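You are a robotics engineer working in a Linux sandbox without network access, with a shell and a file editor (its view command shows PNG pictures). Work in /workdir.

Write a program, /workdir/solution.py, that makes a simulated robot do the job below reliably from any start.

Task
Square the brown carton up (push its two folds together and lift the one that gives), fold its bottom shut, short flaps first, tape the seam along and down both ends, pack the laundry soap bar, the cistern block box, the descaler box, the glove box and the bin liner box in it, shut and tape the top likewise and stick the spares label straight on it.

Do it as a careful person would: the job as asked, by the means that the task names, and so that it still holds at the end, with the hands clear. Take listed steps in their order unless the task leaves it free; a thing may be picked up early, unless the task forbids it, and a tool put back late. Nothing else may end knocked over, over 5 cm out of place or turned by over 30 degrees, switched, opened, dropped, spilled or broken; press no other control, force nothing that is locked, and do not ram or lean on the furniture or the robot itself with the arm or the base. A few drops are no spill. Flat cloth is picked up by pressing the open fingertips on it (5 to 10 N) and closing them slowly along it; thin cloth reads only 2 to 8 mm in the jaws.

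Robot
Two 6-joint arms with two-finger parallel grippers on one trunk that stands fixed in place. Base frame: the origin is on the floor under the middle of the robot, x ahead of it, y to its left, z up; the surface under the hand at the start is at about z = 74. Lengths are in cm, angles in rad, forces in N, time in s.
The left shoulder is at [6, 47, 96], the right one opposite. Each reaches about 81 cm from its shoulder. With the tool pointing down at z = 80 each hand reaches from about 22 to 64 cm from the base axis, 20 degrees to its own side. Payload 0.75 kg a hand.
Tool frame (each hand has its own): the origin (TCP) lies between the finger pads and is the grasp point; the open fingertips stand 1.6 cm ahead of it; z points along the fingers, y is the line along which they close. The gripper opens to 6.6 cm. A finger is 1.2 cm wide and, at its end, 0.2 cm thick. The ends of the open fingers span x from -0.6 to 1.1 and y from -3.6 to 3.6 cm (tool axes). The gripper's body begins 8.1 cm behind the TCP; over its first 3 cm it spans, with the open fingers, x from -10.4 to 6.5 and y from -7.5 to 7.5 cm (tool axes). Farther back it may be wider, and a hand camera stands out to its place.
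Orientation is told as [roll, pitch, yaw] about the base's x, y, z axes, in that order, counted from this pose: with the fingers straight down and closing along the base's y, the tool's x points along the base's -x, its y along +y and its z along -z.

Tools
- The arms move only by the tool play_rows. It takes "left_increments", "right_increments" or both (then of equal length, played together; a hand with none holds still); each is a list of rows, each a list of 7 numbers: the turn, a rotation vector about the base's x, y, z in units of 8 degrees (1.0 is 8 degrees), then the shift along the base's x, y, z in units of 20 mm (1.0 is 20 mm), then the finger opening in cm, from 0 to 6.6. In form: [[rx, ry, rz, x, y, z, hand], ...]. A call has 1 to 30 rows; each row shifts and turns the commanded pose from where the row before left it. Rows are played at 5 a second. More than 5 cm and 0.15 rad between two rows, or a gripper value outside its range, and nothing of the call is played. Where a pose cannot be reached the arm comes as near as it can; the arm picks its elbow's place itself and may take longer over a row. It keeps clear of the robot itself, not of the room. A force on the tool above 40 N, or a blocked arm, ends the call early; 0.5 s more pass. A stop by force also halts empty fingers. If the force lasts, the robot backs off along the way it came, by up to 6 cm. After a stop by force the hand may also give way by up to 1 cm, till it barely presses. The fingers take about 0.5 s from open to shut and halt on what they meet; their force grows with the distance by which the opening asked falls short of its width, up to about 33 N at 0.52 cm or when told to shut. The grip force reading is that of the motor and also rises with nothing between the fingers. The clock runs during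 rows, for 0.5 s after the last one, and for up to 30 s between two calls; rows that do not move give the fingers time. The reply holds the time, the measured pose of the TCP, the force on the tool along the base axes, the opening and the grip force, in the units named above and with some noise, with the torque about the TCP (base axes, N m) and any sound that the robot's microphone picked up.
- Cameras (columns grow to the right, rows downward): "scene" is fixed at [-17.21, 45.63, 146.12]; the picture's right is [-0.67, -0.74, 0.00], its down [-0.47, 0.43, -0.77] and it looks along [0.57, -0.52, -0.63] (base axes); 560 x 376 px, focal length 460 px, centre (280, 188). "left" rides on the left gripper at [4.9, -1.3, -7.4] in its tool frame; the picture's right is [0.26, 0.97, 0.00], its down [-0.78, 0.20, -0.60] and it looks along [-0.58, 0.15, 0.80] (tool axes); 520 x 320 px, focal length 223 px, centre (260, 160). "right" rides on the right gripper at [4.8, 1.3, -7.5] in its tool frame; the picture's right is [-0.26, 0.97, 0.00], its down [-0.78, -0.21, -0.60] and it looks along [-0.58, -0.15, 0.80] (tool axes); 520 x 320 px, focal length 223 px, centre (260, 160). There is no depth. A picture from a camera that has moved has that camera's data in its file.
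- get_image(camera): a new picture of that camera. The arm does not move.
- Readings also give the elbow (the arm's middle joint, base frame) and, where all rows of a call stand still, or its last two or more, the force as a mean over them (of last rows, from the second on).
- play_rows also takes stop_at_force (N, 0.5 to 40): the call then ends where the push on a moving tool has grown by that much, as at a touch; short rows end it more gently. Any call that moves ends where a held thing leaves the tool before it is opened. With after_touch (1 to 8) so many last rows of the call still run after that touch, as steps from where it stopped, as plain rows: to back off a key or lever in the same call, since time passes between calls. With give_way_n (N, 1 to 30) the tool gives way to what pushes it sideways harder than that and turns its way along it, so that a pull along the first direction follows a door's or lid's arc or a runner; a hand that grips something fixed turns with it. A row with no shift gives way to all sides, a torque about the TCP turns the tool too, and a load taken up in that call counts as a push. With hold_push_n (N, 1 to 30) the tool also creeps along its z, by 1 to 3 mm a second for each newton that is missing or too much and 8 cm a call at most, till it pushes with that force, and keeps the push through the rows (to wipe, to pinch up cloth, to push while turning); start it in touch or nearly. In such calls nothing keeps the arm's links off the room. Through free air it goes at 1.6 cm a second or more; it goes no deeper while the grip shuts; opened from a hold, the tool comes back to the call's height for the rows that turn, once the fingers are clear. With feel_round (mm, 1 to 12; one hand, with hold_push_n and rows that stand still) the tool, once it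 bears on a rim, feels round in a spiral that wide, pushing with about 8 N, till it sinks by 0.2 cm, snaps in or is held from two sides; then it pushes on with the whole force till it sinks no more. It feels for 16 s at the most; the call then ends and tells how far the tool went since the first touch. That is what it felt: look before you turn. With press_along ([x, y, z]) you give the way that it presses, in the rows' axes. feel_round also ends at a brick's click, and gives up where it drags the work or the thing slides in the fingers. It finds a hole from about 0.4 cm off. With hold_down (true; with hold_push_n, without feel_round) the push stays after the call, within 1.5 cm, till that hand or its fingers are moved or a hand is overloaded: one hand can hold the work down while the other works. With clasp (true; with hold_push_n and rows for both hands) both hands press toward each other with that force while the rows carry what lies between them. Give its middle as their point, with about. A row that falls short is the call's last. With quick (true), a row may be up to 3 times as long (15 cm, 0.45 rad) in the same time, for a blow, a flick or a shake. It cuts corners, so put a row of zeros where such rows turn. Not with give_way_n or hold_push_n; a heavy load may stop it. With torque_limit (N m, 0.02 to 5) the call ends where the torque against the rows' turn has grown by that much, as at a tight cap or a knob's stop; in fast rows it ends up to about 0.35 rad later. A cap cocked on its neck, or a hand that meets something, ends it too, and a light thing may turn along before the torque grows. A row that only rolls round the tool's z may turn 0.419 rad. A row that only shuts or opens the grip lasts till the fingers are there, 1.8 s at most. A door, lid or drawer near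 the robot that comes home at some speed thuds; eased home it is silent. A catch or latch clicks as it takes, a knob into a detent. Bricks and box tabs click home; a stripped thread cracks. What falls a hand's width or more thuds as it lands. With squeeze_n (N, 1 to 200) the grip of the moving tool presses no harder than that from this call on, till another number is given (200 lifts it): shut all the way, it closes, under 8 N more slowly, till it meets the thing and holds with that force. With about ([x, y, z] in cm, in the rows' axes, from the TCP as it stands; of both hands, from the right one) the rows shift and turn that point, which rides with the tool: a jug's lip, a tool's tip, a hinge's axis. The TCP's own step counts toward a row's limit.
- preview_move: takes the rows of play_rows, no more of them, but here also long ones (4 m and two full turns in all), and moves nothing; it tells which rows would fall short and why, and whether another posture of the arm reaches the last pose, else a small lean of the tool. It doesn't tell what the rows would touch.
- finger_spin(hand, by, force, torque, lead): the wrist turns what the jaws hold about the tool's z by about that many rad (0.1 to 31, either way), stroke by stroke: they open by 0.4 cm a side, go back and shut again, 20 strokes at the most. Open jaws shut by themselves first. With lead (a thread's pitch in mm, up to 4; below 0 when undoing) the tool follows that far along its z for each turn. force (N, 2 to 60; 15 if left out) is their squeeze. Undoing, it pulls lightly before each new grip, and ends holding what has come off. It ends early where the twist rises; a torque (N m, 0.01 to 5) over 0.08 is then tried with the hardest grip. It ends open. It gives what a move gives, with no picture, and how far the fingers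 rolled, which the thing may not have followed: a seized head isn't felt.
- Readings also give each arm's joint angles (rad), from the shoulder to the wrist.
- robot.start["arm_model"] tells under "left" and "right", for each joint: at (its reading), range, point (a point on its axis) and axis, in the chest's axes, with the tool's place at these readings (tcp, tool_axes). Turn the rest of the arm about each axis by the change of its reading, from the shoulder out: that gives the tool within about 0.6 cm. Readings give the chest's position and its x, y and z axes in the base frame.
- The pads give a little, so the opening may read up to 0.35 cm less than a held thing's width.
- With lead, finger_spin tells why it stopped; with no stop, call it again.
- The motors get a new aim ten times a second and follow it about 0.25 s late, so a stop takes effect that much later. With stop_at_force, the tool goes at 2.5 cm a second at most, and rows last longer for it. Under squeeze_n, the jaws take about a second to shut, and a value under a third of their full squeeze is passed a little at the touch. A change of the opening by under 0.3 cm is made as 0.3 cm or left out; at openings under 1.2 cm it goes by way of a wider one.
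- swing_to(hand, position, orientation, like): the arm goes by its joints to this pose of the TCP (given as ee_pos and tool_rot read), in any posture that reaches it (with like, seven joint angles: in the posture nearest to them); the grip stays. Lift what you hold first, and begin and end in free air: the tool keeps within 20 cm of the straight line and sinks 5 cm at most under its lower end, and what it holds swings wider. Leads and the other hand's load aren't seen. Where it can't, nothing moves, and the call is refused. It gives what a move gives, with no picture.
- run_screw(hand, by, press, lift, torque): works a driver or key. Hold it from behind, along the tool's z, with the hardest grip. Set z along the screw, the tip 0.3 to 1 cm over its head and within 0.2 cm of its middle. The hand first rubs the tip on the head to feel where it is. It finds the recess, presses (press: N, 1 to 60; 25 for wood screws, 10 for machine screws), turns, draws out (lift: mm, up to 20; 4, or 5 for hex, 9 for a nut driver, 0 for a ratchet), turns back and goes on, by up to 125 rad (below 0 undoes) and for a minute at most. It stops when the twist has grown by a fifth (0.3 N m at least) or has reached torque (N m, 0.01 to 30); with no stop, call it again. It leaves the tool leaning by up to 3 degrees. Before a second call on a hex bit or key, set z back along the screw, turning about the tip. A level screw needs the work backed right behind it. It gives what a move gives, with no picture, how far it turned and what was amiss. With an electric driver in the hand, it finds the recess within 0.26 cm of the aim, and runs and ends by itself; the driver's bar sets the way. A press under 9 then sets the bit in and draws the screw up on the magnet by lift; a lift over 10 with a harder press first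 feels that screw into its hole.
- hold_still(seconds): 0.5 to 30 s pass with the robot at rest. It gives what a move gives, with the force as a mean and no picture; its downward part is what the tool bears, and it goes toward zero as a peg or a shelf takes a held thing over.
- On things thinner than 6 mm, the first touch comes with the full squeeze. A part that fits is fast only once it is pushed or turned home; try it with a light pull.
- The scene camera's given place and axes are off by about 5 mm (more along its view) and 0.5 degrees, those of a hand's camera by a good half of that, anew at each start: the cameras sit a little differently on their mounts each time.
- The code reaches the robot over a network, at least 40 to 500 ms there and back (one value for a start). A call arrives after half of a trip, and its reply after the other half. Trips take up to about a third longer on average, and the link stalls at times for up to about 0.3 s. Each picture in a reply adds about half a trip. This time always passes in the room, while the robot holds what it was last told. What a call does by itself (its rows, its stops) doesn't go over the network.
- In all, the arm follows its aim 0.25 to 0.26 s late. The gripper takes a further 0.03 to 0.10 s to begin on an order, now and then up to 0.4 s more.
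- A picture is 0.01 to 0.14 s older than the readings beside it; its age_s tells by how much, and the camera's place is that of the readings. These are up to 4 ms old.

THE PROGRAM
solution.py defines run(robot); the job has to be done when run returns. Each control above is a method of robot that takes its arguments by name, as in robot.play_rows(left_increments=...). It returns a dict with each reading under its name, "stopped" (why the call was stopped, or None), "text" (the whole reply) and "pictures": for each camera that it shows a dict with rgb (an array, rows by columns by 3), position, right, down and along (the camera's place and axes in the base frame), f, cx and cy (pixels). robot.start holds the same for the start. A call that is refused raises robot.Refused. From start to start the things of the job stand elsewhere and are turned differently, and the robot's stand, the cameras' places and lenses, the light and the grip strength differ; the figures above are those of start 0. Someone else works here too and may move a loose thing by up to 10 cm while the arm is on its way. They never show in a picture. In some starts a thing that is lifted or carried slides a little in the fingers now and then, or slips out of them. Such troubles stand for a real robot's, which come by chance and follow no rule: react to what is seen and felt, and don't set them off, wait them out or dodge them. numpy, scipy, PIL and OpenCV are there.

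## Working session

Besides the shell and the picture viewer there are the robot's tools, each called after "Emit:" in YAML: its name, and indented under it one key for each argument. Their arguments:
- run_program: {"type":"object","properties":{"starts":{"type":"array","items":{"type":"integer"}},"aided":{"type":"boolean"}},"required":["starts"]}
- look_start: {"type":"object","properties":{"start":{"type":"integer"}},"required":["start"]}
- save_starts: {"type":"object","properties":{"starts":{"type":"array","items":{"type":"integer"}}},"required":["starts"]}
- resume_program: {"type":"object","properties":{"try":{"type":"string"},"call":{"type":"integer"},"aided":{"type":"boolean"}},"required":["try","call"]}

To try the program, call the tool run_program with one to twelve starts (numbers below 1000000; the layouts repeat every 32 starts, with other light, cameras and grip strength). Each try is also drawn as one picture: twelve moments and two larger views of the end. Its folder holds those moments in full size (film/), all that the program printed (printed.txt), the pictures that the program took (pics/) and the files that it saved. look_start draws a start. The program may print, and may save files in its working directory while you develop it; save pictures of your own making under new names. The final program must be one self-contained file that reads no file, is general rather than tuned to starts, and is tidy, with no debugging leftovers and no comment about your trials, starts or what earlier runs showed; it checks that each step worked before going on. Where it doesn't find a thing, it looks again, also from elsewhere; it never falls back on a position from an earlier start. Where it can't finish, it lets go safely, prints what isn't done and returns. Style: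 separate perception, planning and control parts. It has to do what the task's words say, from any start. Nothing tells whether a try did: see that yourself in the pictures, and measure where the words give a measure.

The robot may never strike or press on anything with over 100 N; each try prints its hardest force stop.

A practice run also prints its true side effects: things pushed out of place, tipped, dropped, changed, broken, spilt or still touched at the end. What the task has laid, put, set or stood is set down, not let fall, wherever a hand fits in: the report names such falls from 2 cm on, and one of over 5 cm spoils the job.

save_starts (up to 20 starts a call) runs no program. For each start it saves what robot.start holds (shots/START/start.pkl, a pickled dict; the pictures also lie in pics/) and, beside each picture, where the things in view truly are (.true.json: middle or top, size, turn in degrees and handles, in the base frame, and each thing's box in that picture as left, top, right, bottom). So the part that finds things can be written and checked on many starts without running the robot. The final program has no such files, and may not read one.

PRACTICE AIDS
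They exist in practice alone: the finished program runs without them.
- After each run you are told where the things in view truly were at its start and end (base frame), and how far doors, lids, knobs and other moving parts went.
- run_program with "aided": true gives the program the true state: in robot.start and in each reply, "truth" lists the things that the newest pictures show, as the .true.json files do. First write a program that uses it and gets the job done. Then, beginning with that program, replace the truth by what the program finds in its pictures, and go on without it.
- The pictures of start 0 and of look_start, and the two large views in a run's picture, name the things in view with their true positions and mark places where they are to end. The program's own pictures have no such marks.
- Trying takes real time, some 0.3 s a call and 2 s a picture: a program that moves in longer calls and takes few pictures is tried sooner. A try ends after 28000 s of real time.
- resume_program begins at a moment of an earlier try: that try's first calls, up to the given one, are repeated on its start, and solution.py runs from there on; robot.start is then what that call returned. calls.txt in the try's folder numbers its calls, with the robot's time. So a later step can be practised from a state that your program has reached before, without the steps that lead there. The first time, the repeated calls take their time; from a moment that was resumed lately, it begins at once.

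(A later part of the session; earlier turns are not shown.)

```bash
cd /workdir && cat dev/all && wc -l src/* && export OMP_NUM_THREADS=1 && timeout 500 python3 dev/plantest.py 2>&1 | tail -40
```

```text
#!/bin/bash
# all [RUN CALL STEP]: the whole job with retries
cd /workdir; dev/b $1 $2 <<F
def run(robot):
    J=job(robot)
    for k,(n,s) in enumerate(J.steps()):
        if k>=${3:-0} and k<${4:-99}: _spy.save(); print(_spy.n,'STEP',k); J.attempt(s)
    print('DONE')
F
   308 src/a_geometry.py
   199 src/b_perception.py
   312 src/b_things.py
   132 src/c_travel.py
   492 src/d_plan.py
   121 src/d_site.py
   143 src/dev.py
     6 src/devend.py
   338 src/e_control.py
     4 src/exp.py
   512 src/f_job.py
   221 src/lib0.py
    48 src/x0.py
  2836 total
0 t8 glo>14 sk0 0.0 gt15 top:1.0[f0.39 h9.6 plat0.8] | bin(0, 15)>5
1 t8 lau>28 bin>5 sk12 0.0 gt0 top:1.0[f0.39 h9.6 plat0.8] |
2 t8 lau(-2, 30)>16 bin>27 sk12 0.0 gt15 top:1.0[f0.39 h9.6 plat0.8] | des>0
3 t7 lau>32 glo>3 sk0 0.0 gt21 top:1.0[f0.39 h9.6 plat0.8] | cis>2
4 t24 slide(30.9) [ 40. -12.]-107>[ 39. -16.]-107 1.1 glo>10 bin>10 sk0 0.1 gt0 top:1.0[f0.39 h9.6 plat0.8] | lau>0
5 t8 lau>5 bin>4 sk0 0.0 gt27 top:1.0[f0.39 h9.6 plat0.8] |
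6 t8 lau>7 sk12 0.0 gt15 top:1.0[f0.39 h9.6 plat0.8] | bin!6.1[f0.44 h10.6 tape gu0.1]>3
7 t19 slide(31.3) [ 35. -13.]-102>[ 39. -16.]-102 1.0 glo>8 bin>9 sk0 0.0 gt0 top:1.0[f0.39 h9.6 plat0.8] | des>1
8 t17 slide(37.5) [ 31. -17.]-87>[ 35. -20.]-87 1.0 glo>11 bin>11 sk0 0.0 gt0 top:1.0[f0.39 h9.6 plat0.8] | lau!0.8[f0.62 h10.0 carton0.9]>1
9 t20 slide(31.6) [ 35. -13.]-70>[ 35. -16.]-90 0.7 glo>29 des(2, 0)>5 sk0 0.0 gt13 top:1.0[f0.39 h9.6 plat0.8] |
10 t7 glo>4 bin(-2, 15)!4.9[f0.34 h8.6 tape gu0.2]>25 sk0 0.0 gt0 work:1.4[f0.23 h9.3 plat1.0 label f0.7] top:1.0[f0.39 h9.6 plat0.8] | des>1
11 t9 cis>4 bin>12 sk12 0.0 gt19 top:1.0[f0.39 h9.6 plat0.8] | des(2, 0)>2
12 t25 slide(3.9) [ 38. -16.]-103>[ 35. -16.]-90 0.5 glo>6 lau>19 glo>3 sk0 0.0 gt0 top:1.0[f0.39 h9.6 plat0.8] |
13 t7 lau>13 glo>12 bin>31 sk0 0.0 gt35 top:1.0[f0.34 h9.6 plat0.8] | des>1
14 t7 lau>6 glo>6 sk12 0.0 gt25 top:1.0[f0.34 h9.6 plat0.8] |
15 t9 bin>9 sk-12 0.4 gt0 top:1.0[f0.39 h9.6 plat0.8] |
16 t12 slide(inf) [ 48. -23.]-99>[ 39.5 -20. ]-99 1.5 lau>19 glo>27 bin(-2, 30)!0.1[f0.23 h6.3 tape gu1.2]>26 sk0 0.0 gt0 work:5.5[f0.22 h9.3 label f0.1] top:1.0[f0.32 h9.6 plat0.8] | des>1
17 t20 slide(11.5) [ 39. -12.]-92>[ 37. -14.]-92 1.0 glo>29 bin>15 slide(11.0) [ 39. -12.]-92>[ 37. -14.]-92 0.0 sk0 0.0 gt15 top:1.0[f0.39 h9.6 plat0.8] | lau>3 des>0
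18 t8 lau>5 glo>32 bin(-2, 30)!0.2[f0.23 h6.3 tape gu1.1]>27 sk0 0.0 gt19 top:1.0[f0.34 h9.6 plat0.8] |
19 t7 lau>21 bin(-2, 15)!2.2[f0.40 h8.6 tape gu0.6]>24 sk12 0.0 gt0 top:1.0[f0.39 h9.6 plat0.8] |
20 t19 slide(48.3) [33. -9.]-101>[ 39. -14.]-101 0.5 glo>32 sk0 0.0 gt27 top:1.0[f0.39 h9.6 plat0.8] |
21 t8 glo>7 bin>5 sk0 0.0 gt13 top:1.0[f0.39 h9.6 plat0.8] | des>1
22 t8 lau>19 glo>33 sk0 0.0 gt27 top:1.0[f0.39 h9.6 plat0.8] |
23 t23 slide(14.6) [ 40. -17.]-101>[ 37. -22.]-101 1.5 glo>15 bin>10 sk12 0.3 gt0 top:1.0[f0.39 h9.6 plat0.8] | lau(0, 30)!0.6[f0.42 h5.7 carton0.9]>28
24 t8 bin>7 sk12 0.0 gt0 top:1.0[f0.39 h9.6 plat0.8] | des(-2, 15)!0.1[f0.38 h8.2 plat1.1]>2
25 t17 slide(inf) [41. -8.]-177>[ 35. -14.]-90 1.1 lau(2, 0)>22 bin>11 glo>2 sk0 0.1 gt9 top:1.0[f0.39 h9.6 plat0.8] |
26 t8 lau>27 glo>4 sk0 0.0 gt0 top:1.0[f0.39 h9.6 plat0.8] | cis(-2, 15)!5.3[f0.37 h7.6 plat0.1]>3
27 t8 glo>11 sk12 0.0 gt11 top:1.0[f0.39 h9.6 plat0.8] | des>1 bin(-2, 0)>2
28 t8 bin>5 sk12 0.0 gt0 top:1.0[f0.39 h9.6 plat0.8] | cis(-2, 0)>1
29 t8 lau>17 bin>24 sk0 0.0 gt0 top:1.0[f0.39 h9.6 plat0.8] |
30 t7 lau>23 glo>26 bin(-2, 15)!3.3[f0.27 h8.6 tape gu0.4]>17 sk12 0.0 gt0 top:1.0[f0.39 h9.6 plat0.8] |
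31 t8 bin>7 lau>25 sk0 0.0 gt0 work:6.1[f0.22 h9.3 plat1.0 label f0.1] top:1.0[f0.32 h9.6 plat0.8] | des>1
```

```bash
cd /workdir && dev/all && tail -12 solution.py
```

```text
def run(robot):
    J=job(robot)
    for k,(n,s) in enumerate(J.steps()):
        if k>=0 and k<99: _spy.save(); print(_spy.n,'STEP',k); J.attempt(s)
    print('DONE')

_run=run
def run(robot):
    import traceback
    try: _run(robot)
    except Exception as e: print('EXC',repr(e),[(f.name,f.lineno) for f in traceback.extract_tb(e.__traceback__)[1:]])
```

Emit:
run_program:
  starts: [76,77,78,79,80,81,82,83,84,85,86,87]
  aided: true

```text
start 76: the program ran to its end; ended at 1973 s after 775 calls; force stops 0; side effects: none; picture: runs/148_start76/film.png
truly, at the start (base frame, cm): laundry soap bar middle [40.0, 9.5, 75.7], turned 0.0 degrees; brown carton inside top [35.7, -7.0, 82.8], turned -103.0 degrees; cistern block box middle [36.5, 18.9, 75.5], turned 25.0 degrees; descaler box middle [34.3, 32.4, 75.8], turned -139.0 degrees; glove box middle [30.3, -38.9, 75.9], turned -20.0 degrees; bin liner box middle [44.5, -43.5, 76.0], turned -1.0 degrees; spares label middle [51.5, 13.4, 81.5], turned -79.0 degrees; brown carton left bottom flap middle [32.0, -2.6, 74.9], turned to 0.0 degrees (shut 90.0, open 0.0); brown carton back wall middle [36.5, -24.6, 75.2], turned to 178.0 degrees (shut 90.0, open 0.0); brown carton back bottom flap middle [27.1, -22.5, 75.2], turned to 0.0 degrees (shut 90.0, open 0.0); label feeder middle [54.0, 13.8, 77.7], turned -79.0 degrees; brown carton back top flap middle [45.9, -26.7, 75.2], turned to 0.0 degrees (shut 90.0, open 0.0); brown carton left wall middle [41.0, -4.6, 74.9], turned to 2.0 degrees (shut 90.0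, open 0.0); brown carton front bottom flap middle [30.9, -5.9, 74.2], turned to 0.0 degrees (shut 90.0, open 0.0); brown carton front top flap middle [49.7, -10.1, 74.2], turned to 0.0 degrees (shut 90.0, open 0.0); brown carton left top flap middle [50.0, -6.6, 74.9], turned to 0.0 degrees (shut 90.0, open 0.0)
truly, at the end (base frame, cm): brown carton middle [39.6, 1.9, 79.5], turned -1.0 degrees; spares label middle [40.3, -3.7, 85.0], turned -91.0 degrees; red tape gun middle [38.1, -57.4, 76.9], turned 12.0 degrees; brown carton back wall middle [39.8, -15.5, 79.5], turned to 92.3 degrees (shut 90.0, open 0.0); brown carton back top flap middle [39.9, -11.2, 84.8], turned to 90.0 degrees (shut 90.0, open 0.0); brown carton left top flap middle [31.8, -6.5, 84.4], turned to 89.7 degrees (shut 90.0, open 0.0)
truly, parts that move: brown carton left bottom flap turns from 90 (shut) to 0 (open) degrees: 0 at the start, 0 to 136.7 on the way, 89.7 at the end; brown carton back wall turns from 90 (shut) to 0 (open) degrees: 178 at the start, 45 to 178 on the way, 92.3 at the end; brown carton back bottom flap turns from 90 (shut) to 0 (open) degrees: 0 at the start, -2.3 to 90.3 on the way, 90 at the end; brown carton back top flap turns from 90 (shut) to 0 (open) degrees: 0 at the start, -1.2 to 90.1 on the way, 90 at the end; brown carton left wall turns from 90 (shut) to 0 (open) degrees: 2 at the start, 2 to 135 on the way, 87.7 at the end; brown carton front bottom flap turns from 90 (shut) to 0 (open) degrees: 0 at the start, -0.1 to 90.3 on the way, 90 at the end; brown carton front top flap turns from 90 (shut) to 0 (open) degrees: 0 at the start, -1.4 to 90.1 on the way, 90 at the end; brown carton left top flap turns from 90 (shut) to 0 (open) degrees: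 0 at the start, -0.7 to 129.2 on the way, 89.7 at the end

start 77: the program ran to its end; ended at 1068 s after 390 calls; force stops 0; side effects: none; picture: runs/148_start77/film.png
truly, at the start (base frame, cm): laundry soap bar middle [50.8, 20.6, 75.7], turned -175.0 degrees; brown carton inside top [39.0, 0.3, 82.8], turned -95.0 degrees; cistern block box middle [53.3, 31.7, 75.5], turned 3.0 degrees; descaler box middle [41.0, 39.2, 75.8], turned 173.0 degrees; glove box middle [43.3, -32.2, 75.9], turned -3.0 degrees; bin liner box middle [58.6, -32.6, 76.0], turned 1.0 degrees; spares label middle [65.0, 26.9, 81.5], turned -97.0 degrees; brown carton back bottom flap middle [32.8, -16.2, 75.2], turned to 0.0 degrees (shut 90.0, open 0.0); brown carton front bottom flap middle [34.1, 0.7, 74.2], turned to 0.0 degrees (shut 90.0, open 0.0); brown carton left bottom flap middle [34.8, 4.2, 74.9], turned to 0.0 degrees (shut 90.0, open 0.0); brown carton back wall middle [42.4, -17.0, 75.2], turned to 178.0 degrees (shut 90.0, open 0.0); brown carton left wall middle [44.0, 3.4, 74.9], turned to 2.0 degrees (shut 90.0, open 0.0); brown carton back top flap middle [52.0, -17.8, 75.2], turned to 0.0 degrees (shut 90.0, open 0.0); brown carton front top flap middle [53.3, -0.8, 74.2], turned to 0.0 degrees (shut 90.0, open 0.0); brown carton left top flap middle [53.2, 2.7, 74.9], turned to 0.0 degrees (shut 90.0, open 0.0)
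truly, at the end (base frame, cm): brown carton middle [36.5, 3.7, 79.5], turned -4.0 degrees; laundry soap bar middle [42.7, 21.9, 75.7], turned -175.0 degrees; brown carton inside top [36.0, -5.0, 74.8], turned -4.0 degrees; cistern block box middle [53.3, 31.7, 75.5], turned 3.0 degrees; descaler box middle [41.0, 39.2, 75.8], turned 173.0 degrees; glove box middle [33.6, -38.1, 75.9], turned 107.0 degrees; bin liner box middle [57.6, -64.1, 76.0], turned 12.0 degrees; spares label middle [65.0, 26.9, 81.5], turned -97.0 degrees; brown carton front top flap middle [36.5, 3.6, 89.1], turned to 1.3 degrees (shut 90.0, open 0.0); label feeder middle [67.6, 26.6, 77.7], turned -97.0 degrees; brown carton front bottom flap middle [36.2, -0.7, 74.2], turned to 90.2 degrees (shut 90.0, open 0.0); brown carton right top flap middle [48.3, -5.8, 88.7], turned to 0.0 degrees (shut 90.0, open 0.0); brown carton right wall middle [48.3, -5.8, 79.5], turned to 88.5 degrees (shut 90.0, open 0.0); brown carton back top flap middle [35.8, -13.8, 89.1], turned to -1.3 degrees (shut 90.0, open 0.0); brown carton right bottom flap middle [44.0, -5.6, 74.6], turned to 89.9 degrees (shut 90.0, open 0.0); brown carton left top flap middle [24.0, -4.2, 88.7], turned to 0.1 degrees (shut 90.0, open 0.0)
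truly, parts that move: brown carton back bottom flap turns from 90 (shut) to 0 (open) degrees: 0 at the start, -1.9 to 90.3 on the way, 90.1 at the end; brown carton front bottom flap turns from 90 (shut) to 0 (open) degrees: 0 at the start, 0 to 90.3 on the way, 90.2 at the end; brown carton left bottom flap turns from 90 (shut) to 0 (open) degrees: 0 at the start, 0 to 137.1 on the way, 89.9 at the end; brown carton back wall turns from 90 (shut) to 0 (open) degrees: 178 at the start, 45 to 178 on the way, 91.5 at the end; brown carton left wall turns from 90 (shut) to 0 (open) degrees: 2 at the start, 2 to 135 on the way, 88.5 at the end; brown carton back top flap turns from 90 (shut) to 0 (open) degrees: 0 at the start, -1.3 to 2.7 on the way, -1.3 at the end; brown carton front top flap turns from 90 (shut) to 0 (open) degrees: 0 at the start, 0 to 3.2 on the way, 1.3 at the end; brown carton left top flap turns from 90 (shut) to 0 (open) degrees: 0 at the start, 0 to 0.1 on the way, 0.1 at the end

start 78: the program ran to its end; ended at 1832 s after 735 calls; force stops 0; side effects: none; picture: runs/148_start78/film.png
truly, at the start (base frame, cm): brown carton middle [45.1, -4.2, 74.2], turned -84.0 degrees; laundry soap bar middle [40.0, 16.4, 75.7], turned -21.0 degrees; brown carton inside top [40.4, -4.7, 82.8], turned -84.0 degrees; cistern block box middle [49.1, 40.6, 75.5], turned -62.0 degrees; descaler box middle [36.6, 42.1, 75.8], turned -1.0 degrees; glove box middle [41.3, -36.7, 75.9], turned 7.0 degrees; bin liner box middle [60.5, -37.4, 76.0], turned -8.0 degrees; spares label middle [51.8, 19.6, 81.5], turned -91.0 degrees; brown carton front bottom flap middle [35.5, -5.2, 74.2], turned to 0.0 degrees (shut 90.0, open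 0.0); brown carton back bottom flap middle [37.1, -22.1, 75.2], turned to 0.0 degrees (shut 90.0, open 0.0); brown carton left bottom flap middle [35.5, -1.6, 74.9], turned to 0.0 degrees (shut 90.0, open 0.0); brown carton back wall middle [46.7, -21.1, 75.2], turned to 178.0 degrees (shut 90.0, open 0.0); brown carton left wall middle [44.7, -0.7, 74.9], turned to 2.0 degrees (shut 90.0, open 0.0); label feeder middle [54.4, 19.5, 77.7], turned -91.0 degrees; brown carton front top flap middle [54.7, -3.3, 74.2], turned to 0.0 degrees (shut 90.0, open 0.0); brown carton back top flap middle [56.3, -20.2, 75.2], turned to 0.0 degrees (shut 90.0, open 0.0)
truly, at the end (base frame, cm): brown carton middle [39.8, 0.5, 79.5], turned -1.0 degrees; spares label middle [40.0, -5.1, 85.1], turned -90.0 degrees; red tape gun middle [50.5, -52.4, 76.9], turned -12.0 degrees; brown carton back wall middle [39.9, -16.9, 79.5], turned to 91.6 degrees (shut 90.0, open 0.0); brown carton back top flap middle [40.0, -12.6, 84.8], turned to 90.1 degrees (shut 90.0, open 0.0); brown carton left top flap middle [32.0, -8.0, 84.4], turned to 89.8 degrees (shut 90.0, open 0.0)
truly, parts that move: brown carton front bottom flap turns from 90 (shut) to 0 (open) degrees: 0 at the start, -0.1 to 90.3 on the way, 90 at the end; brown carton back bottom flap turns from 90 (shut) to 0 (open) degrees: 0 at the start, -1.5 to 90.3 on the way, 90 at the end; brown carton left bottom flap turns from 90 (shut) to 0 (open) degrees: 0 at the start, 0 to 132.9 on the way, 89.7 at the end; brown carton back wall turns from 90 (shut) to 0 (open) degrees: 178 at the start, 45 to 178 on the way, 91.6 at the end; brown carton left wall turns from 90 (shut) to 0 (open) degrees: 2 at the start, 2 to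 135 on the way, 88.4 at the end; brown carton front top flap turns from 90 (shut) to 0 (open) degrees: 0 at the start, -1.2 to 90 on the way, 89.5 at the end; brown carton back top flap turns from 90 (shut) to 0 (open) degrees: 0 at the start, -1.6 to 90.3 on the way, 90.1 at the end; brown carton left top flap turns from 90 (shut) to 0 (open) degrees: 0 at the start, -1.1 to 129.8 on the way, 89.8 at the end

start 79: the program ran to its end; ended at 1814 s after 698 calls; force stops 0; side effects: none; picture: runs/148_start79/film.png
truly, at the start (base frame, cm): brown carton middle [41.7, -5.9, 74.2], turned -65.0 degrees; laundry soap bar middle [40.5, 34.4, 75.7], turned -8.0 degrees; brown carton inside top [37.5, -7.9, 82.8], turned -65.0 degrees; cistern block box middle [43.8, 17.5, 75.5], turned 105.0 degrees; descaler box middle [33.1, 15.8, 75.8], turned -149.0 degrees; glove box middle [34.5, -40.7, 75.9], turned -17.0 degrees; bin liner box middle [56.4, -38.0, 76.0], turned 28.0 degrees; spares label middle [57.6, 14.2, 81.5], turned -80.0 degrees; brown carton back bottom flap middle [40.3, -25.4, 75.2], turned to 0.0 degrees (shut 90.0, open 0.0); brown carton back wall middle [49.0, -21.3, 75.2], turned to 178.0 degrees (shut 90.0, open 0.0); brown carton left wall middle [40.2, -2.8, 74.9], turned to 2.0 degrees (shut 90.0, open 0.0); brown carton left bottom flap middle [31.9, -6.7, 74.9], turned to 0.0 degrees (shut 90.0, open 0.0); brown carton left top flap middle [48.6, 1.2, 74.9], turned to 0.0 degrees (shut 90.0, open 0.0); brown carton front bottom flap middle [33.0, -10.0, 74.2], turned to 0.0 degrees (shut 90.0, open 0.0); brown carton front top flap middle [50.4, -1.8, 74.2], turned to 0.0 degrees (shut 90.0, open 0.0);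 brown carton back top flap middle [57.7, -17.2, 75.2], turned to 0.0 degrees (shut 90.0, open 0.0)
truly, at the end (base frame, cm): brown carton middle [39.6, 2.3, 79.5], turned -2.0 degrees; spares label middle [40.3, -3.7, 85.0], turned -91.0 degrees; red tape gun middle [45.2, -57.6, 76.9], turned 8.0 degrees; brown carton back wall middle [39.6, -15.1, 79.5], turned to 92.2 degrees (shut 90.0, open 0.0); brown carton back top flap middle [39.7, -10.8, 84.8], turned to 90.1 degrees (shut 90.0, open 0.0); brown carton left top flap middle [31.7, -6.0, 84.4], turned to 89.8 degrees (shut 90.0, open 0.0)
truly, parts that move: brown carton back bottom flap turns from 90 (shut) to 0 (open) degrees: 0 at the start, -2.6 to 90.3 on the way, 90 at the end; brown carton back wall turns from 90 (shut) to 0 (open) degrees: 178 at the start, 45 to 178 on the way, 92.2 at the end; brown carton left wall turns from 90 (shut) to 0 (open) degrees: 2 at the start, 2 to 135 on the way, 87.8 at the end; brown carton left bottom flap turns from 90 (shut) to 0 (open) degrees: 0 at the start, 0 to 136.7 on the way, 89.7 at the end; brown carton left top flap turns from 90 (shut) to 0 (open) degrees: 0 at the start, -0.5 to 129.4 on the way, 89.8 at the end; brown carton front bottom flap turns from 90 (shut) to 0 (open) degrees: 0 at the start, -1.5 to 90.3 on the way, 89.9 at the end; brown carton front top flap turns from 90 (shut) to 0 (open) degrees: 0 at the start, -1.5 to 90.1 on the way, 90.1 at the end; brown carton back top flap turns from 90 (shut) to 0 (open) degrees: 0 at the start, -1.1 to 90.3 on the way, 90.1 at the end

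start 80: the program ran to its end; ended at 2017 s after 816 calls; force stops 0; side effects: bin liner box was let fall 3 cm into its place; picture: runs/148_start80/film.png
truly, at the start (base frame, cm): laundry soap bar middle [40.3, 4.0, 75.7], turned -179.0 degrees; brown carton inside top [44.8, -14.1, 82.8], turned -99.0 degrees; cistern block box middle [58.8, 28.7, 75.5], turned -158.0 degrees; descaler box middle [37.9, 13.5, 75.8], turned 30.0 degrees; glove box middle [42.0, -47.4, 75.9], turned -8.0 degrees; bin liner box middle [60.6, -48.6, 76.0], turned -9.0 degrees; spares label middle [54.4, 9.3, 81.5], turned -83.0 degrees; brown carton left bottom flap middle [40.9, -9.9, 74.9], turned to 0.0 degrees (shut 90.0, open 0.0); brown carton back bottom flap middle [37.3, -30.1, 75.2], turned to 0.0 degrees (shut 90.0, open 0.0); brown carton back wall middle [46.8, -31.6, 75.2], turned to 178.0 degrees (shut 90.0, open 0.0); label feeder middle [57.0, 9.6, 77.7], turned -83.0 degrees; brown carton right bottom flap middle [37.2, -33.7, 74.5], turned to -0.0 degrees (shut 90.0, open 0.0); brown carton front bottom flap middle [39.9, -13.3, 74.2], turned to 0.0 degrees (shut 90.0, open 0.0); brown carton right wall middle [46.3, -35.1, 74.5], turned to 2.0 degrees (shut 90.0, open 0.0); brown carton left wall middle [50.0, -11.4, 74.9], turned to 2.0 degrees (shut 90.0, open 0.0); brown carton back top flap middle [56.3, -33.1, 75.2], turned to 0.0 degrees (shut 90.0, open 0.0)
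truly, at the end (base frame, cm): brown carton middle [40.8, 0.7, 79.5], turned -3.0 degrees; spares label middle [40.1, -5.3, 85.0], turned -91.0 degrees; brown carton back wall middle [40.2, -16.6, 79.5], turned to 91.4 degrees (shut 90.0, open 0.0); brown carton back top flap middle [40.5, -12.3, 84.8], turned to 90.0 degrees (shut 90.0, open 0.0); brown carton left top flap middle [32.7, -7.4, 84.4], turned to 90.0 degrees (shut 90.0, open 0.0); red tape gun middle [57.0, -62.8, 76.9], turned 10.0 degrees
truly, parts that move: brown carton left bottom flap turns from 90 (shut) to 0 (open) degrees: 0 at the start, 0 to 138.1 on the way, 89.7 at the end; brown carton back bottom flap turns from 90 (shut) to 0 (open) degrees: 0 at the start, -2.3 to 90.3 on the way, 90.1 at the end; brown carton back wall turns from 90 (shut) to 0 (open) degrees: 178 at the start, 45 to 178 on the way, 91.4 at the end; brown carton right bottom flap turns from 90 (shut) to 0 (open) degrees: -0 at the start, -0.2 to 136.5 on the way, 89.8 at the end; brown carton front bottom flap turns from 90 (shut) to 0 (open) degrees: 0 at the start, -0.2 to 90.3 on the way, 90.2 at the end; brown carton right wall turns from 90 (shut) to 0 (open) degrees: 2 at the start, 2 to 135 on the way, 88.6 at the end; brown carton left wall turns from 90 (shut) to 0 (open) degrees: 2 at the start, 2 to 135 on the way, 88.6 at the end; brown carton back top flap turns from 90 (shut) to 0 (open) degrees: 0 at the start, -1.1 to 90.2 on the way, 90 at the end

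start 81: the program ran to its end; ended at 2302 s after 873 calls; force stops 0; side effects: none; picture: runs/148_start81/film.png
truly, at the start (base frame, cm): brown carton middle [39.2, -3.4, 74.2], turned -92.0 degrees; laundry soap bar middle [28.7, 15.6, 75.7], turned 16.0 degrees; brown carton inside top [34.5, -3.3, 82.8], turned -92.0 degrees; cistern block box middle [29.6, 24.8, 75.5], turned -6.0 degrees; descaler box middle [28.2, 36.1, 75.8], turned 2.0 degrees; glove box middle [27.2, -36.6, 75.9], turned -17.0 degrees; bin liner box middle [43.1, -38.4, 76.0], turned -26.0 degrees; spares label middle [43.8, 22.4, 81.5], turned -111.0 degrees; label feeder middle [46.2, 21.5, 77.7], turned -111.0 degrees; brown carton back bottom flap middle [29.1, -20.2, 75.2], turned to 0.0 degrees (shut 90.0, open 0.0); brown carton back wall middle [38.7, -20.4, 75.2], turned to 178.0 degrees (shut 90.0, open 0.0); brown carton front bottom flap middle [29.6, -3.2, 74.2], turned to 0.0 degrees (shut 90.0, open 0.0); brown carton left bottom flap middle [30.1, 0.3, 74.9], turned to 0.0 degrees (shut 90.0, open 0.0); brown carton left wall middle [39.3, 0.1, 74.9], turned to 2.0 degrees (shut 90.0, open 0.0); brown carton back top flap middle [48.4, -20.7, 75.2], turned to 0.0 degrees (shut 90.0, open 0.0); brown carton left top flap middle [48.6, -0.2, 74.9], turned to 0.0 degrees (shut 90.0, open 0.0)
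truly, at the end (base frame, cm): brown carton middle [39.8, 2.2, 79.5], turned -4.0 degrees; spares label middle [40.9, -3.8, 85.0], turned -94.0 degrees; red tape gun middle [43.4, -52.9, 76.9], turned 15.0 degrees; label feeder middle [46.2, 21.5, 77.7], turned -111.0 degrees; brown carton back wall middle [39.1, -15.2, 79.5], turned to 91.9 degrees (shut 90.0, open 0.0); brown carton back top flap middle [39.4, -10.9, 84.8], turned to 89.6 degrees (shut 90.0, open 0.0); brown carton left top flap middle [31.6, -5.9, 84.4], turned to 90.0 degrees (shut 90.0, open 0.0)
truly, parts that move: brown carton back bottom flap turns from 90 (shut) to 0 (open) degrees: 0 at the start, -1.1 to 90.3 on the way, 90 at the end; brown carton back wall turns from 90 (shut) to 0 (open) degrees: 178 at the start, 45 to 178 on the way, 91.9 at the end; brown carton front bottom flap turns from 90 (shut) to 0 (open) degrees: 0 at the start, -1 to 90.3 on the way, 89.3 at the end; brown carton left bottom flap turns from 90 (shut) to 0 (open) degrees: 0 at the start, 0 to 137.3 on the way, 89.7 at the end; brown carton left wall turns from 90 (shut) to 0 (open) degrees: 2 at the start, 2 to 135 on the way, 88.1 at the end; brown carton back top flap turns from 90 (shut) to 0 (open) degrees: 0 at the start, -1.4 to 90.3 on the way, 89.6 at the end; brown carton left top flap turns from 90 (shut) to 0 (open) degrees: 0 at the start, -1 to 128.6 on the way, 90 at the end; brown carton front top flap turns from 90 (shut) to 0 (open) degrees: 0 at the start, -1.5 to 90.3 on the way, 90.3 at the end

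start 82: the program ran to its end; ended at 2491 s after 809 calls; force stops 0; side effects: none; picture: runs/148_start82/film.png
truly, at the start (base frame, cm): brown carton middle [46.0, 0.0, 74.2], turned -95.0 degrees; laundry soap bar middle [44.7, 21.2, 75.7], turned -174.0 degrees; brown carton inside top [41.3, 0.5, 82.8], turned -95.0 degrees; cistern block box middle [35.8, 31.3, 75.5], turned 108.0 degrees; descaler box middle [43.3, 43.6, 75.8], turned 97.0 degrees; glove box middle [35.7, -32.5, 75.9], turned -13.0 degrees; bin liner box middle [50.1, -35.0, 76.0], turned -4.0 degrees; spares label middle [58.8, 33.4, 81.5], turned -118.0 degrees; brown carton back bottom flap middle [34.8, -16.0, 75.2], turned to 0.0 degrees (shut 90.0, open 0.0); brown carton front bottom flap middle [36.4, 0.9, 74.2], turned to 0.0 degrees (shut 90.0, open 0.0); brown carton left bottom flap middle [37.1, 4.4, 74.9], turned to 0.0 degrees (shut 90.0, open 0.0); brown carton back wall middle [44.4, -16.9, 75.2], turned to 178.0 degrees (shut 90.0, open 0.0); brown carton left wall middle [46.3, 3.5, 74.9], turned to 2.0 degrees (shut 90.0, open 0.0); brown carton back top flap middle [54.0, -17.8, 75.2], turned to 0.0 degrees (shut 90.0, open 0.0); brown carton front top flap middle [55.6, -0.8, 74.2], turned to 0.0 degrees (shut 90.0, open 0.0); brown carton left top flap middle [55.5, 2.7, 74.9], turned to 0.0 degrees (shut 90.0, open 0.0)
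truly, at the end (base frame, cm): brown carton middle [40.1, 0.8, 79.5], turned -2.0 degrees; spares label middle [39.7, -5.1, 85.0], turned -92.0 degrees; red tape gun middle [49.4, -48.9, 76.9], turned 19.0 degrees; brown carton back wall middle [40.0, -16.5, 79.5], turned to 91.4 degrees (shut 90.0, open 0.0); brown carton back top flap middle [40.1, -12.2, 84.8], turned to 90.1 degrees (shut 90.0, open 0.0); brown carton left top flap middle [32.2, -7.5, 84.4], turned to 89.8 degrees (shut 90.0, open 0.0); label feeder middle [61.1, 32.2, 77.7], turned -118.0 degrees
truly, parts that move: brown carton back bottom flap turns from 90 (shut) to 0 (open) degrees: 0 at the start, -1.5 to 90.3 on the way, 90.1 at the end; brown carton front bottom flap turns from 90 (shut) to 0 (open) degrees: 0 at the start, -1.5 to 90.3 on the way, 90.2 at the end; brown carton left bottom flap turns from 90 (shut) to 0 (open) degrees: 0 at the start, 0 to 138.9 on the way, 89.7 at the end; brown carton back wall turns from 90 (shut) to 0 (open) degrees: 178 at the start, 45 to 178 on the way, 91.4 at the end; brown carton left wall turns from 90 (shut) to 0 (open) degrees: 2 at the start, 2 to 135 on the way, 88.6 at the end; brown carton back top flap turns from 90 (shut) to 0 (open) degrees: 0 at the start, -1.4 to 90.3 on the way, 90.1 at the end; brown carton front top flap turns from 90 (shut) to 0 (open) degrees: 0 at the start, -1.4 to 90.2 on the way, 90.1 at the end; brown carton left top flap turns from 90 (shut) to 0 (open) degrees: 0 at the start, -0.3 to 129 on the way, 89.8 at the end

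start 83: the program ran to its end; ended at 1901 s after 734 calls; force stops 0; side effects: none; picture: runs/148_start83/film.png
truly, at the start (base frame, cm): brown carton middle [43.5, -12.5, 74.2], turned -90.0 degrees; laundry soap bar middle [35.0, 5.5, 75.7], turned -2.0 degrees; brown carton inside top [38.8, -12.5, 82.8], turned -90.0 degrees; cistern block box middle [35.0, 14.0, 75.5], turned 3.0 degrees; descaler box middle [41.0, 29.2, 75.8], turned 66.0 degrees; glove box middle [35.0, -47.8, 75.9], turned 1.0 degrees; bin liner box middle [50.0, -47.8, 76.0], turned -2.0 degrees; spares label middle [52.0, 13.0, 81.5], turned -90.0 degrees; brown carton back bottom flap middle [33.9, -29.5, 75.2], turned to 0.0 degrees (shut 90.0, open 0.0); brown carton back wall middle [43.5, -29.5, 75.2], turned to 178.0 degrees (shut 90.0, open 0.0); brown carton front bottom flap middle [33.9, -12.5, 74.2], turned to 0.0 degrees (shut 90.0, open 0.0); brown carton left bottom flap middle [34.3, -9.0, 74.9], turned to 0.0 degrees (shut 90.0, open 0.0); brown carton left wall middle [43.5, -9.0, 74.9], turned to 2.0 degrees (shut 90.0, open 0.0); brown carton back top flap middle [53.1, -29.5, 75.2], turned to 0.0 degrees (shut 90.0, open 0.0); brown carton front top flap middle [53.1, -12.5, 74.2], turned to 0.0 degrees (shut 90.0, open 0.0); brown carton left top flap middle [52.7, -9.0, 74.9], turned to 0.0 degrees (shut 90.0, open 0.0)
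truly, at the end (base frame, cm): brown carton middle [40.6, 2.1, 79.5], turned -2.0 degrees; spares label middle [40.7, -3.5, 85.0], turned -92.0 degrees; red tape gun middle [46.4, -60.1, 76.9], turned 2.0 degrees; brown carton back wall middle [40.5, -15.3, 79.5], turned to 92.3 degrees (shut 90.0, open 0.0); brown carton back top flap middle [40.7, -11.0, 84.8], turned to 90.1 degrees (shut 90.0, open 0.0); brown carton left top flap middle [32.7, -6.1, 84.4], turned to 89.8 degrees (shut 90.0, open 0.0)
truly, parts that move: brown carton back bottom flap turns from 90 (shut) to 0 (open) degrees: 0 at the start, -2.4 to 90.3 on the way, 90 at the end; brown carton back wall turns from 90 (shut) to 0 (open) degrees: 178 at the start, 45 to 178 on the way, 92.3 at the end; brown carton front bottom flap turns from 90 (shut) to 0 (open) degrees: 0 at the start, 0 to 90.3 on the way, 89.9 at the end; brown carton left bottom flap turns from 90 (shut) to 0 (open) degrees: 0 at the start, 0 to 138.4 on the way, 89.7 at the end; brown carton left wall turns from 90 (shut) to 0 (open) degrees: 2 at the start, 2 to 135 on the way, 87.7 at the end; brown carton back top flap turns from 90 (shut) to 0 (open) degrees: 0 at the start, -1.5 to 90.3 on the way, 90.1 at the end; brown carton front top flap turns from 90 (shut) to 0 (open) degrees: 0 at the start, -1.5 to 90.3 on the way, 90.1 at the end; brown carton left top flap turns from 90 (shut) to 0 (open) degrees: 0 at the start, -0.7 to 129.9 on the way, 89.8 at the end

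start 84: the program ran to its end; ended at 2059 s after 725 calls; force stops 0; side effects: none; picture: runs/148_start84/film.png
truly, at the start (base frame, cm): brown carton middle [35.0, -0.4, 74.2], turned -101.0 degrees; laundry soap bar middle [31.8, 22.2, 75.7], turned -26.0 degrees; brown carton inside top [30.3, 0.5, 82.8], turned -101.0 degrees; cistern block box middle [27.4, 36.3, 75.5], turned 111.0 degrees; descaler box middle [38.1, 44.2, 75.8], turned -16.0 degrees; glove box middle [33.3, -33.5, 75.9], turned -20.0 degrees; bin liner box middle [61.3, -32.0, 76.0], turned 21.0 degrees; spares label middle [50.6, 23.2, 81.5], turned -58.0 degrees; label feeder middle [52.8, 24.6, 77.7], turned -58.0 degrees; brown carton left wall middle [35.6, 3.1, 74.9], turned to 2.0 degrees (shut 90.0, open 0.0); brown carton left bottom flap middle [26.5, 4.8, 74.9], turned to 0.0 degrees (shut 90.0, open 0.0); brown carton left top flap middle [44.7, 1.4, 74.9], turned to 0.0 degrees (shut 90.0, open 0.0); brown carton front bottom flap middle [25.5, 1.4, 74.2], turned to 0.0 degrees (shut 90.0, open 0.0); brown carton front top flap middle [44.4, -2.2, 74.2], turned to 0.0 degrees (shut 90.0, open 0.0); brown carton back bottom flap middle [22.4, -15.3, 75.2], turned to 0.0 degrees (shut 90.0, open 0.0); brown carton back wall middle [31.9, -17.1, 75.2], turned to 178.0 degrees (shut 90.0, open 0.0)
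truly, at the end (base frame, cm): brown carton middle [39.4, 2.0, 79.5], turned -1.0 degrees; spares label middle [39.8, -3.8, 85.0], turned -91.0 degrees; red tape gun middle [43.4, -49.5, 76.9], turned -8.0 degrees; brown carton back wall middle [39.6, -15.4, 79.5], turned to 92.2 degrees (shut 90.0, open 0.0); label feeder middle [52.8, 24.6, 77.7], turned -58.0 degrees; brown carton back top flap middle [39.7, -11.1, 84.8], turned to 90.1 degrees (shut 90.0, open 0.0); brown carton left top flap middle [31.6, -6.4, 84.4], turned to 89.8 degrees (shut 90.0, open 0.0)
truly, parts that move: brown carton left wall turns from 90 (shut) to 0 (open) degrees: 2 at the start, 2 to 135 on the way, 87.8 at the end; brown carton left bottom flap turns from 90 (shut) to 0 (open) degrees: 0 at the start, 0 to 135.6 on the way, 89.7 at the end; brown carton left top flap turns from 90 (shut) to 0 (open) degrees: 0 at the start, 0 to 127.1 on the way, 89.8 at the end; brown carton front bottom flap turns from 90 (shut) to 0 (open) degrees: 0 at the start, -0.2 to 90.3 on the way, 90 at the end; brown carton front top flap turns from 90 (shut) to 0 (open) degrees: 0 at the start, -1.4 to 90.3 on the way, 89.9 at the end; brown carton back bottom flap turns from 90 (shut) to 0 (open) degrees: 0 at the start, -2 to 90.3 on the way, 90 at the end; brown carton back wall turns from 90 (shut) to 0 (open) degrees: 178 at the start, 45 to 178 on the way, 92.2 at the end; brown carton back top flap turns from 90 (shut) to 0 (open) degrees: 0 at the start, -2 to 90.3 on the way, 90.1 at the end

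start 85: the program ran to its end; ended at 1919 s after 723 calls; force stops 0; side effects: none; picture: runs/148_start85/film.png
truly, at the start (base frame, cm): laundry soap bar middle [29.2, 15.7, 75.7], turned 0.0 degrees; brown carton inside top [33.6, -3.2, 82.8], turned -97.0 degrees; cistern block box middle [29.4, 25.2, 75.5], turned 17.0 degrees; descaler box middle [33.5, 36.7, 75.8], turned 158.0 degrees; glove box middle [28.0, -35.6, 75.9], turned -5.0 degrees; bin liner box middle [52.7, -36.5, 76.0], turned 11.0 degrees; spares label middle [54.8, 21.3, 81.5], turned -78.0 degrees; brown carton front bottom flap middle [28.7, -2.6, 74.2], turned to 0.0 degrees (shut 90.0, open 0.0); brown carton left bottom flap middle [29.5, 0.8, 74.9], turned to 0.0 degrees (shut 90.0, open 0.0); brown carton back bottom flap middle [26.7, -19.5, 75.2], turned to 0.0 degrees (shut 90.0, open 0.0); brown carton left wall middle [38.7, -0.3, 74.9], turned to 2.0 degrees (shut 90.0, open 0.0); brown carton back wall middle [36.2, -20.6, 75.2], turned to 178.0 degrees (shut 90.0, open 0.0); brown carton right wall middle [35.8, -24.2, 74.5], turned to 2.0 degrees (shut 90.0, open 0.0); brown carton left top flap middle [47.9, -1.4, 74.9], turned to 0.0 degrees (shut 90.0, open 0.0); brown carton front top flap middle [47.8, -4.9, 74.2], turned to 0.0 degrees (shut 90.0, open 0.0); brown carton back top flap middle [45.8, -21.8, 75.2], turned to 0.0 degrees (shut 90.0, open 0.0)
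truly, at the end (base frame, cm): brown carton middle [39.5, 2.3, 79.5], turned -3.0 degrees; spares label middle [40.3, -3.5, 85.0], turned -93.0 degrees; red tape gun middle [42.4, -54.9, 76.9], turned 9.0 degrees; brown carton back wall middle [39.2, -15.1, 79.5], turned to 92.3 degrees (shut 90.0, open 0.0); brown carton back top flap middle [39.5, -10.8, 84.8], turned to 90.1 degrees (shut 90.0, open 0.0); brown carton left top flap middle [31.5, -5.8, 84.4], turned to 89.9 degrees (shut 90.0, open 0.0)
truly, parts that move: brown carton front bottom flap turns from 90 (shut) to 0 (open) degrees: 0 at the start, 0 to 90.3 on the way, 90.2 at the end; brown carton left bottom flap turns from 90 (shut) to 0 (open) degrees: 0 at the start, 0 to 142.9 on the way, 89.7 at the end; brown carton back bottom flap turns from 90 (shut) to 0 (open) degrees: 0 at the start, -0.7 to 90.3 on the way, 90.1 at the end; brown carton left wall turns from 90 (shut) to 0 (open) degrees: 2 at the start, 2 to 135 on the way, 87.7 at the end; brown carton back wall turns from 90 (shut) to 0 (open) degrees: 178 at the start, 45 to 178 on the way, 92.3 at the end; brown carton right wall turns from 90 (shut) to 0 (open) degrees: 2 at the start, 2 to 135 on the way, 87.7 at the end; brown carton left top flap turns from 90 (shut) to 0 (open) degrees: 0 at the start, -0.6 to 127.4 on the way, 89.9 at the end; brown carton front top flap turns from 90 (shut) to 0 (open) degrees: 0 at the start, -1.4 to 90.3 on the way, 90.1 at the end

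start 86: the program ran to its end; ended at 1879 s after 716 calls; force stops 0; side effects: none; picture: runs/148_start86/film.png
truly, at the start (base frame, cm): laundry soap bar middle [36.7, 24.9, 75.7], turned 166.0 degrees; cistern block box middle [30.4, 36.4, 75.5], turned 0.0 degrees; descaler box middle [41.6, 55.0, 75.8], turned -65.0 degrees; glove box middle [31.6, -27.1, 75.9], turned 14.0 degrees; bin liner box middle [55.4, -26.6, 76.0], turned 18.0 degrees; spares label middle [49.2, 29.9, 81.5], turned -68.0 degrees; brown carton back wall middle [34.6, -11.1, 75.2], turned to 178.0 degrees (shut 90.0, open 0.0); brown carton back top flap middle [44.2, -11.9, 75.2], turned to 0.0 degrees (shut 90.0, open 0.0); brown carton back bottom flap middle [25.0, -10.3, 75.2], turned to 0.0 degrees (shut 90.0, open 0.0); brown carton left wall middle [36.3, 9.3, 74.9], turned to 2.0 degrees (shut 90.0, open 0.0); label feeder middle [51.7, 30.9, 77.7], turned -68.0 degrees; brown carton front top flap middle [45.6, 5.0, 74.2], turned to 0.0 degrees (shut 90.0, open 0.0); brown carton front bottom flap middle [26.4, 6.6, 74.2], turned to 0.0 degrees (shut 90.0, open 0.0); brown carton left top flap middle [45.5, 8.5, 74.9], turned to 0.0 degrees (shut 90.0, open 0.0); brown carton left bottom flap middle [27.1, 10.1, 74.9], turned to 0.0 degrees (shut 90.0, open 0.0); red tape gun middle [39.4, -42.0, 76.9], turned -5.0 degrees
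truly, at the end (base frame, cm): brown carton middle [39.8, 2.5, 79.5], turned -3.0 degrees; spares label middle [40.6, -3.4, 85.0], turned -92.0 degrees; red tape gun middle [39.9, -42.4, 76.9], turned -5.0 degrees; label feeder middle [51.7, 30.9, 77.7], turned -68.0 degrees; brown carton back wall middle [39.6, -14.9, 79.5], turned to 92.2 degrees (shut 90.0, open 0.0); brown carton back top flap middle [39.8, -10.6, 84.8], turned to 90.1 degrees (shut 90.0, open 0.0); brown carton left top flap middle [31.8, -5.7, 84.4], turned to 89.8 degrees (shut 90.0, open 0.0)
truly, parts that move: brown carton back wall turns from 90 (shut) to 0 (open) degrees: 178 at the start, 45 to 178 on the way, 92.2 at the end; brown carton back top flap turns from 90 (shut) to 0 (open) degrees: 0 at the start, -1.2 to 90.3 on the way, 90.1 at the end; brown carton back bottom flap turns from 90 (shut) to 0 (open) degrees: 0 at the start, -2.6 to 90.3 on the way, 90.1 at the end; brown carton left wall turns from 90 (shut) to 0 (open) degrees: 2 at the start, 2 to 135 on the way, 87.8 at the end; brown carton front top flap turns from 90 (shut) to 0 (open) degrees: 0 at the start, -1.4 to 90.3 on the way, 90.1 at the end; brown carton front bottom flap turns from 90 (shut) to 0 (open) degrees: 0 at the start, -0.2 to 90.3 on the way, 90 at the end; brown carton left top flap turns from 90 (shut) to 0 (open) degrees: 0 at the start, -0.6 to 127.9 on the way, 89.8 at the end; brown carton left bottom flap turns from 90 (shut) to 0 (open) degrees: 0 at the start, 0 to 134.3 on the way, 89.7 at the end

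start 87: the program ran to its end; ended at 1903 s after 761 calls; force stops 0; side effects: none; picture: runs/148_start87/film.png
truly, at the start (base frame, cm): laundry soap bar middle [31.2, 9.9, 75.7], turned -20.0 degrees; brown carton inside top [37.1, -7.7, 82.8], turned -101.0 degrees; cistern block box middle [38.3, 37.2, 75.5], turned 0.0 degrees; descaler box middle [36.1, 21.7, 75.8], turned -80.0 degrees; glove box middle [32.1, -45.2, 75.9], turned 4.0 degrees; bin liner box middle [48.5, -43.8, 76.0], turned 5.0 degrees; spares label middle [48.9, 15.2, 81.5], turned -87.0 degrees; brown carton back wall middle [38.6, -25.3, 75.2], turned to 178.0 degrees (shut 90.0, open 0.0); label feeder middle [51.5, 15.4, 77.7], turned -87.0 degrees; brown carton right wall middle [37.9, -28.8, 74.5], turned to 2.0 degrees (shut 90.0, open 0.0); brown carton back bottom flap middle [29.1, -23.5, 75.2], turned to 0.0 degrees (shut 90.0, open 0.0); brown carton right bottom flap middle [28.8, -27.0, 74.5], turned to -0.0 degrees (shut 90.0, open 0.0); brown carton back top flap middle [48.0, -27.1, 75.2], turned to 0.0 degrees (shut 90.0, open 0.0); brown carton left bottom flap middle [33.3, -3.5, 74.9], turned to 0.0 degrees (shut 90.0, open 0.0); brown carton right top flap middle [47.0, -30.5, 74.5], turned to -0.0 degrees (shut 90.0, open 0.0); brown carton left wall middle [42.4, -5.2, 74.9], turned to 2.0 degrees (shut 90.0, open 0.0)
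truly, at the end (base frame, cm): brown carton middle [40.2, 1.9, 79.5], turned -3.0 degrees; spares label middle [41.0, -3.5, 85.0], turned -93.0 degrees; red tape gun middle [52.4, -58.2, 76.9], turned 4.0 degrees; brown carton back wall middle [40.1, -15.5, 79.5], turned to 92.2 degrees (shut 90.0, open 0.0); brown carton back top flap middle [40.3, -11.2, 84.8], turned to 90.1 degrees (shut 90.0, open 0.0); brown carton left top flap middle [32.3, -6.3, 84.4], turned to 89.8 degrees (shut 90.0, open 0.0)
truly, parts that move: brown carton back wall turns from 90 (shut) to 0 (open) degrees: 178 at the start, 45 to 178 on the way, 92.2 at the end; brown carton right wall turns from 90 (shut) to 0 (open) degrees: 2 at the start, 2 to 135 on the way, 87.8 at the end; brown carton back bottom flap turns from 90 (shut) to 0 (open) degrees: 0 at the start, -2.3 to 90.3 on the way, 90 at the end; brown carton right bottom flap turns from 90 (shut) to 0 (open) degrees: -0 at the start, -0.6 to 134.6 on the way, 89.7 at the end; brown carton back top flap turns from 90 (shut) to 0 (open) degrees: 0 at the start, -1.2 to 90.3 on the way, 90.1 at the end; brown carton left bottom flap turns from 90 (shut) to 0 (open) degrees: 0 at the start, 0 to 134.5 on the way, 89.7 at the end; brown carton right top flap turns from 90 (shut) to 0 (open) degrees: -0 at the start, -0 to 124.6 on the way, 89.8 at the end; brown carton left wall turns from 90 (shut) to 0 (open) degrees: 2 at the start, 2 to 135 on the way, 87.8 at the end
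```

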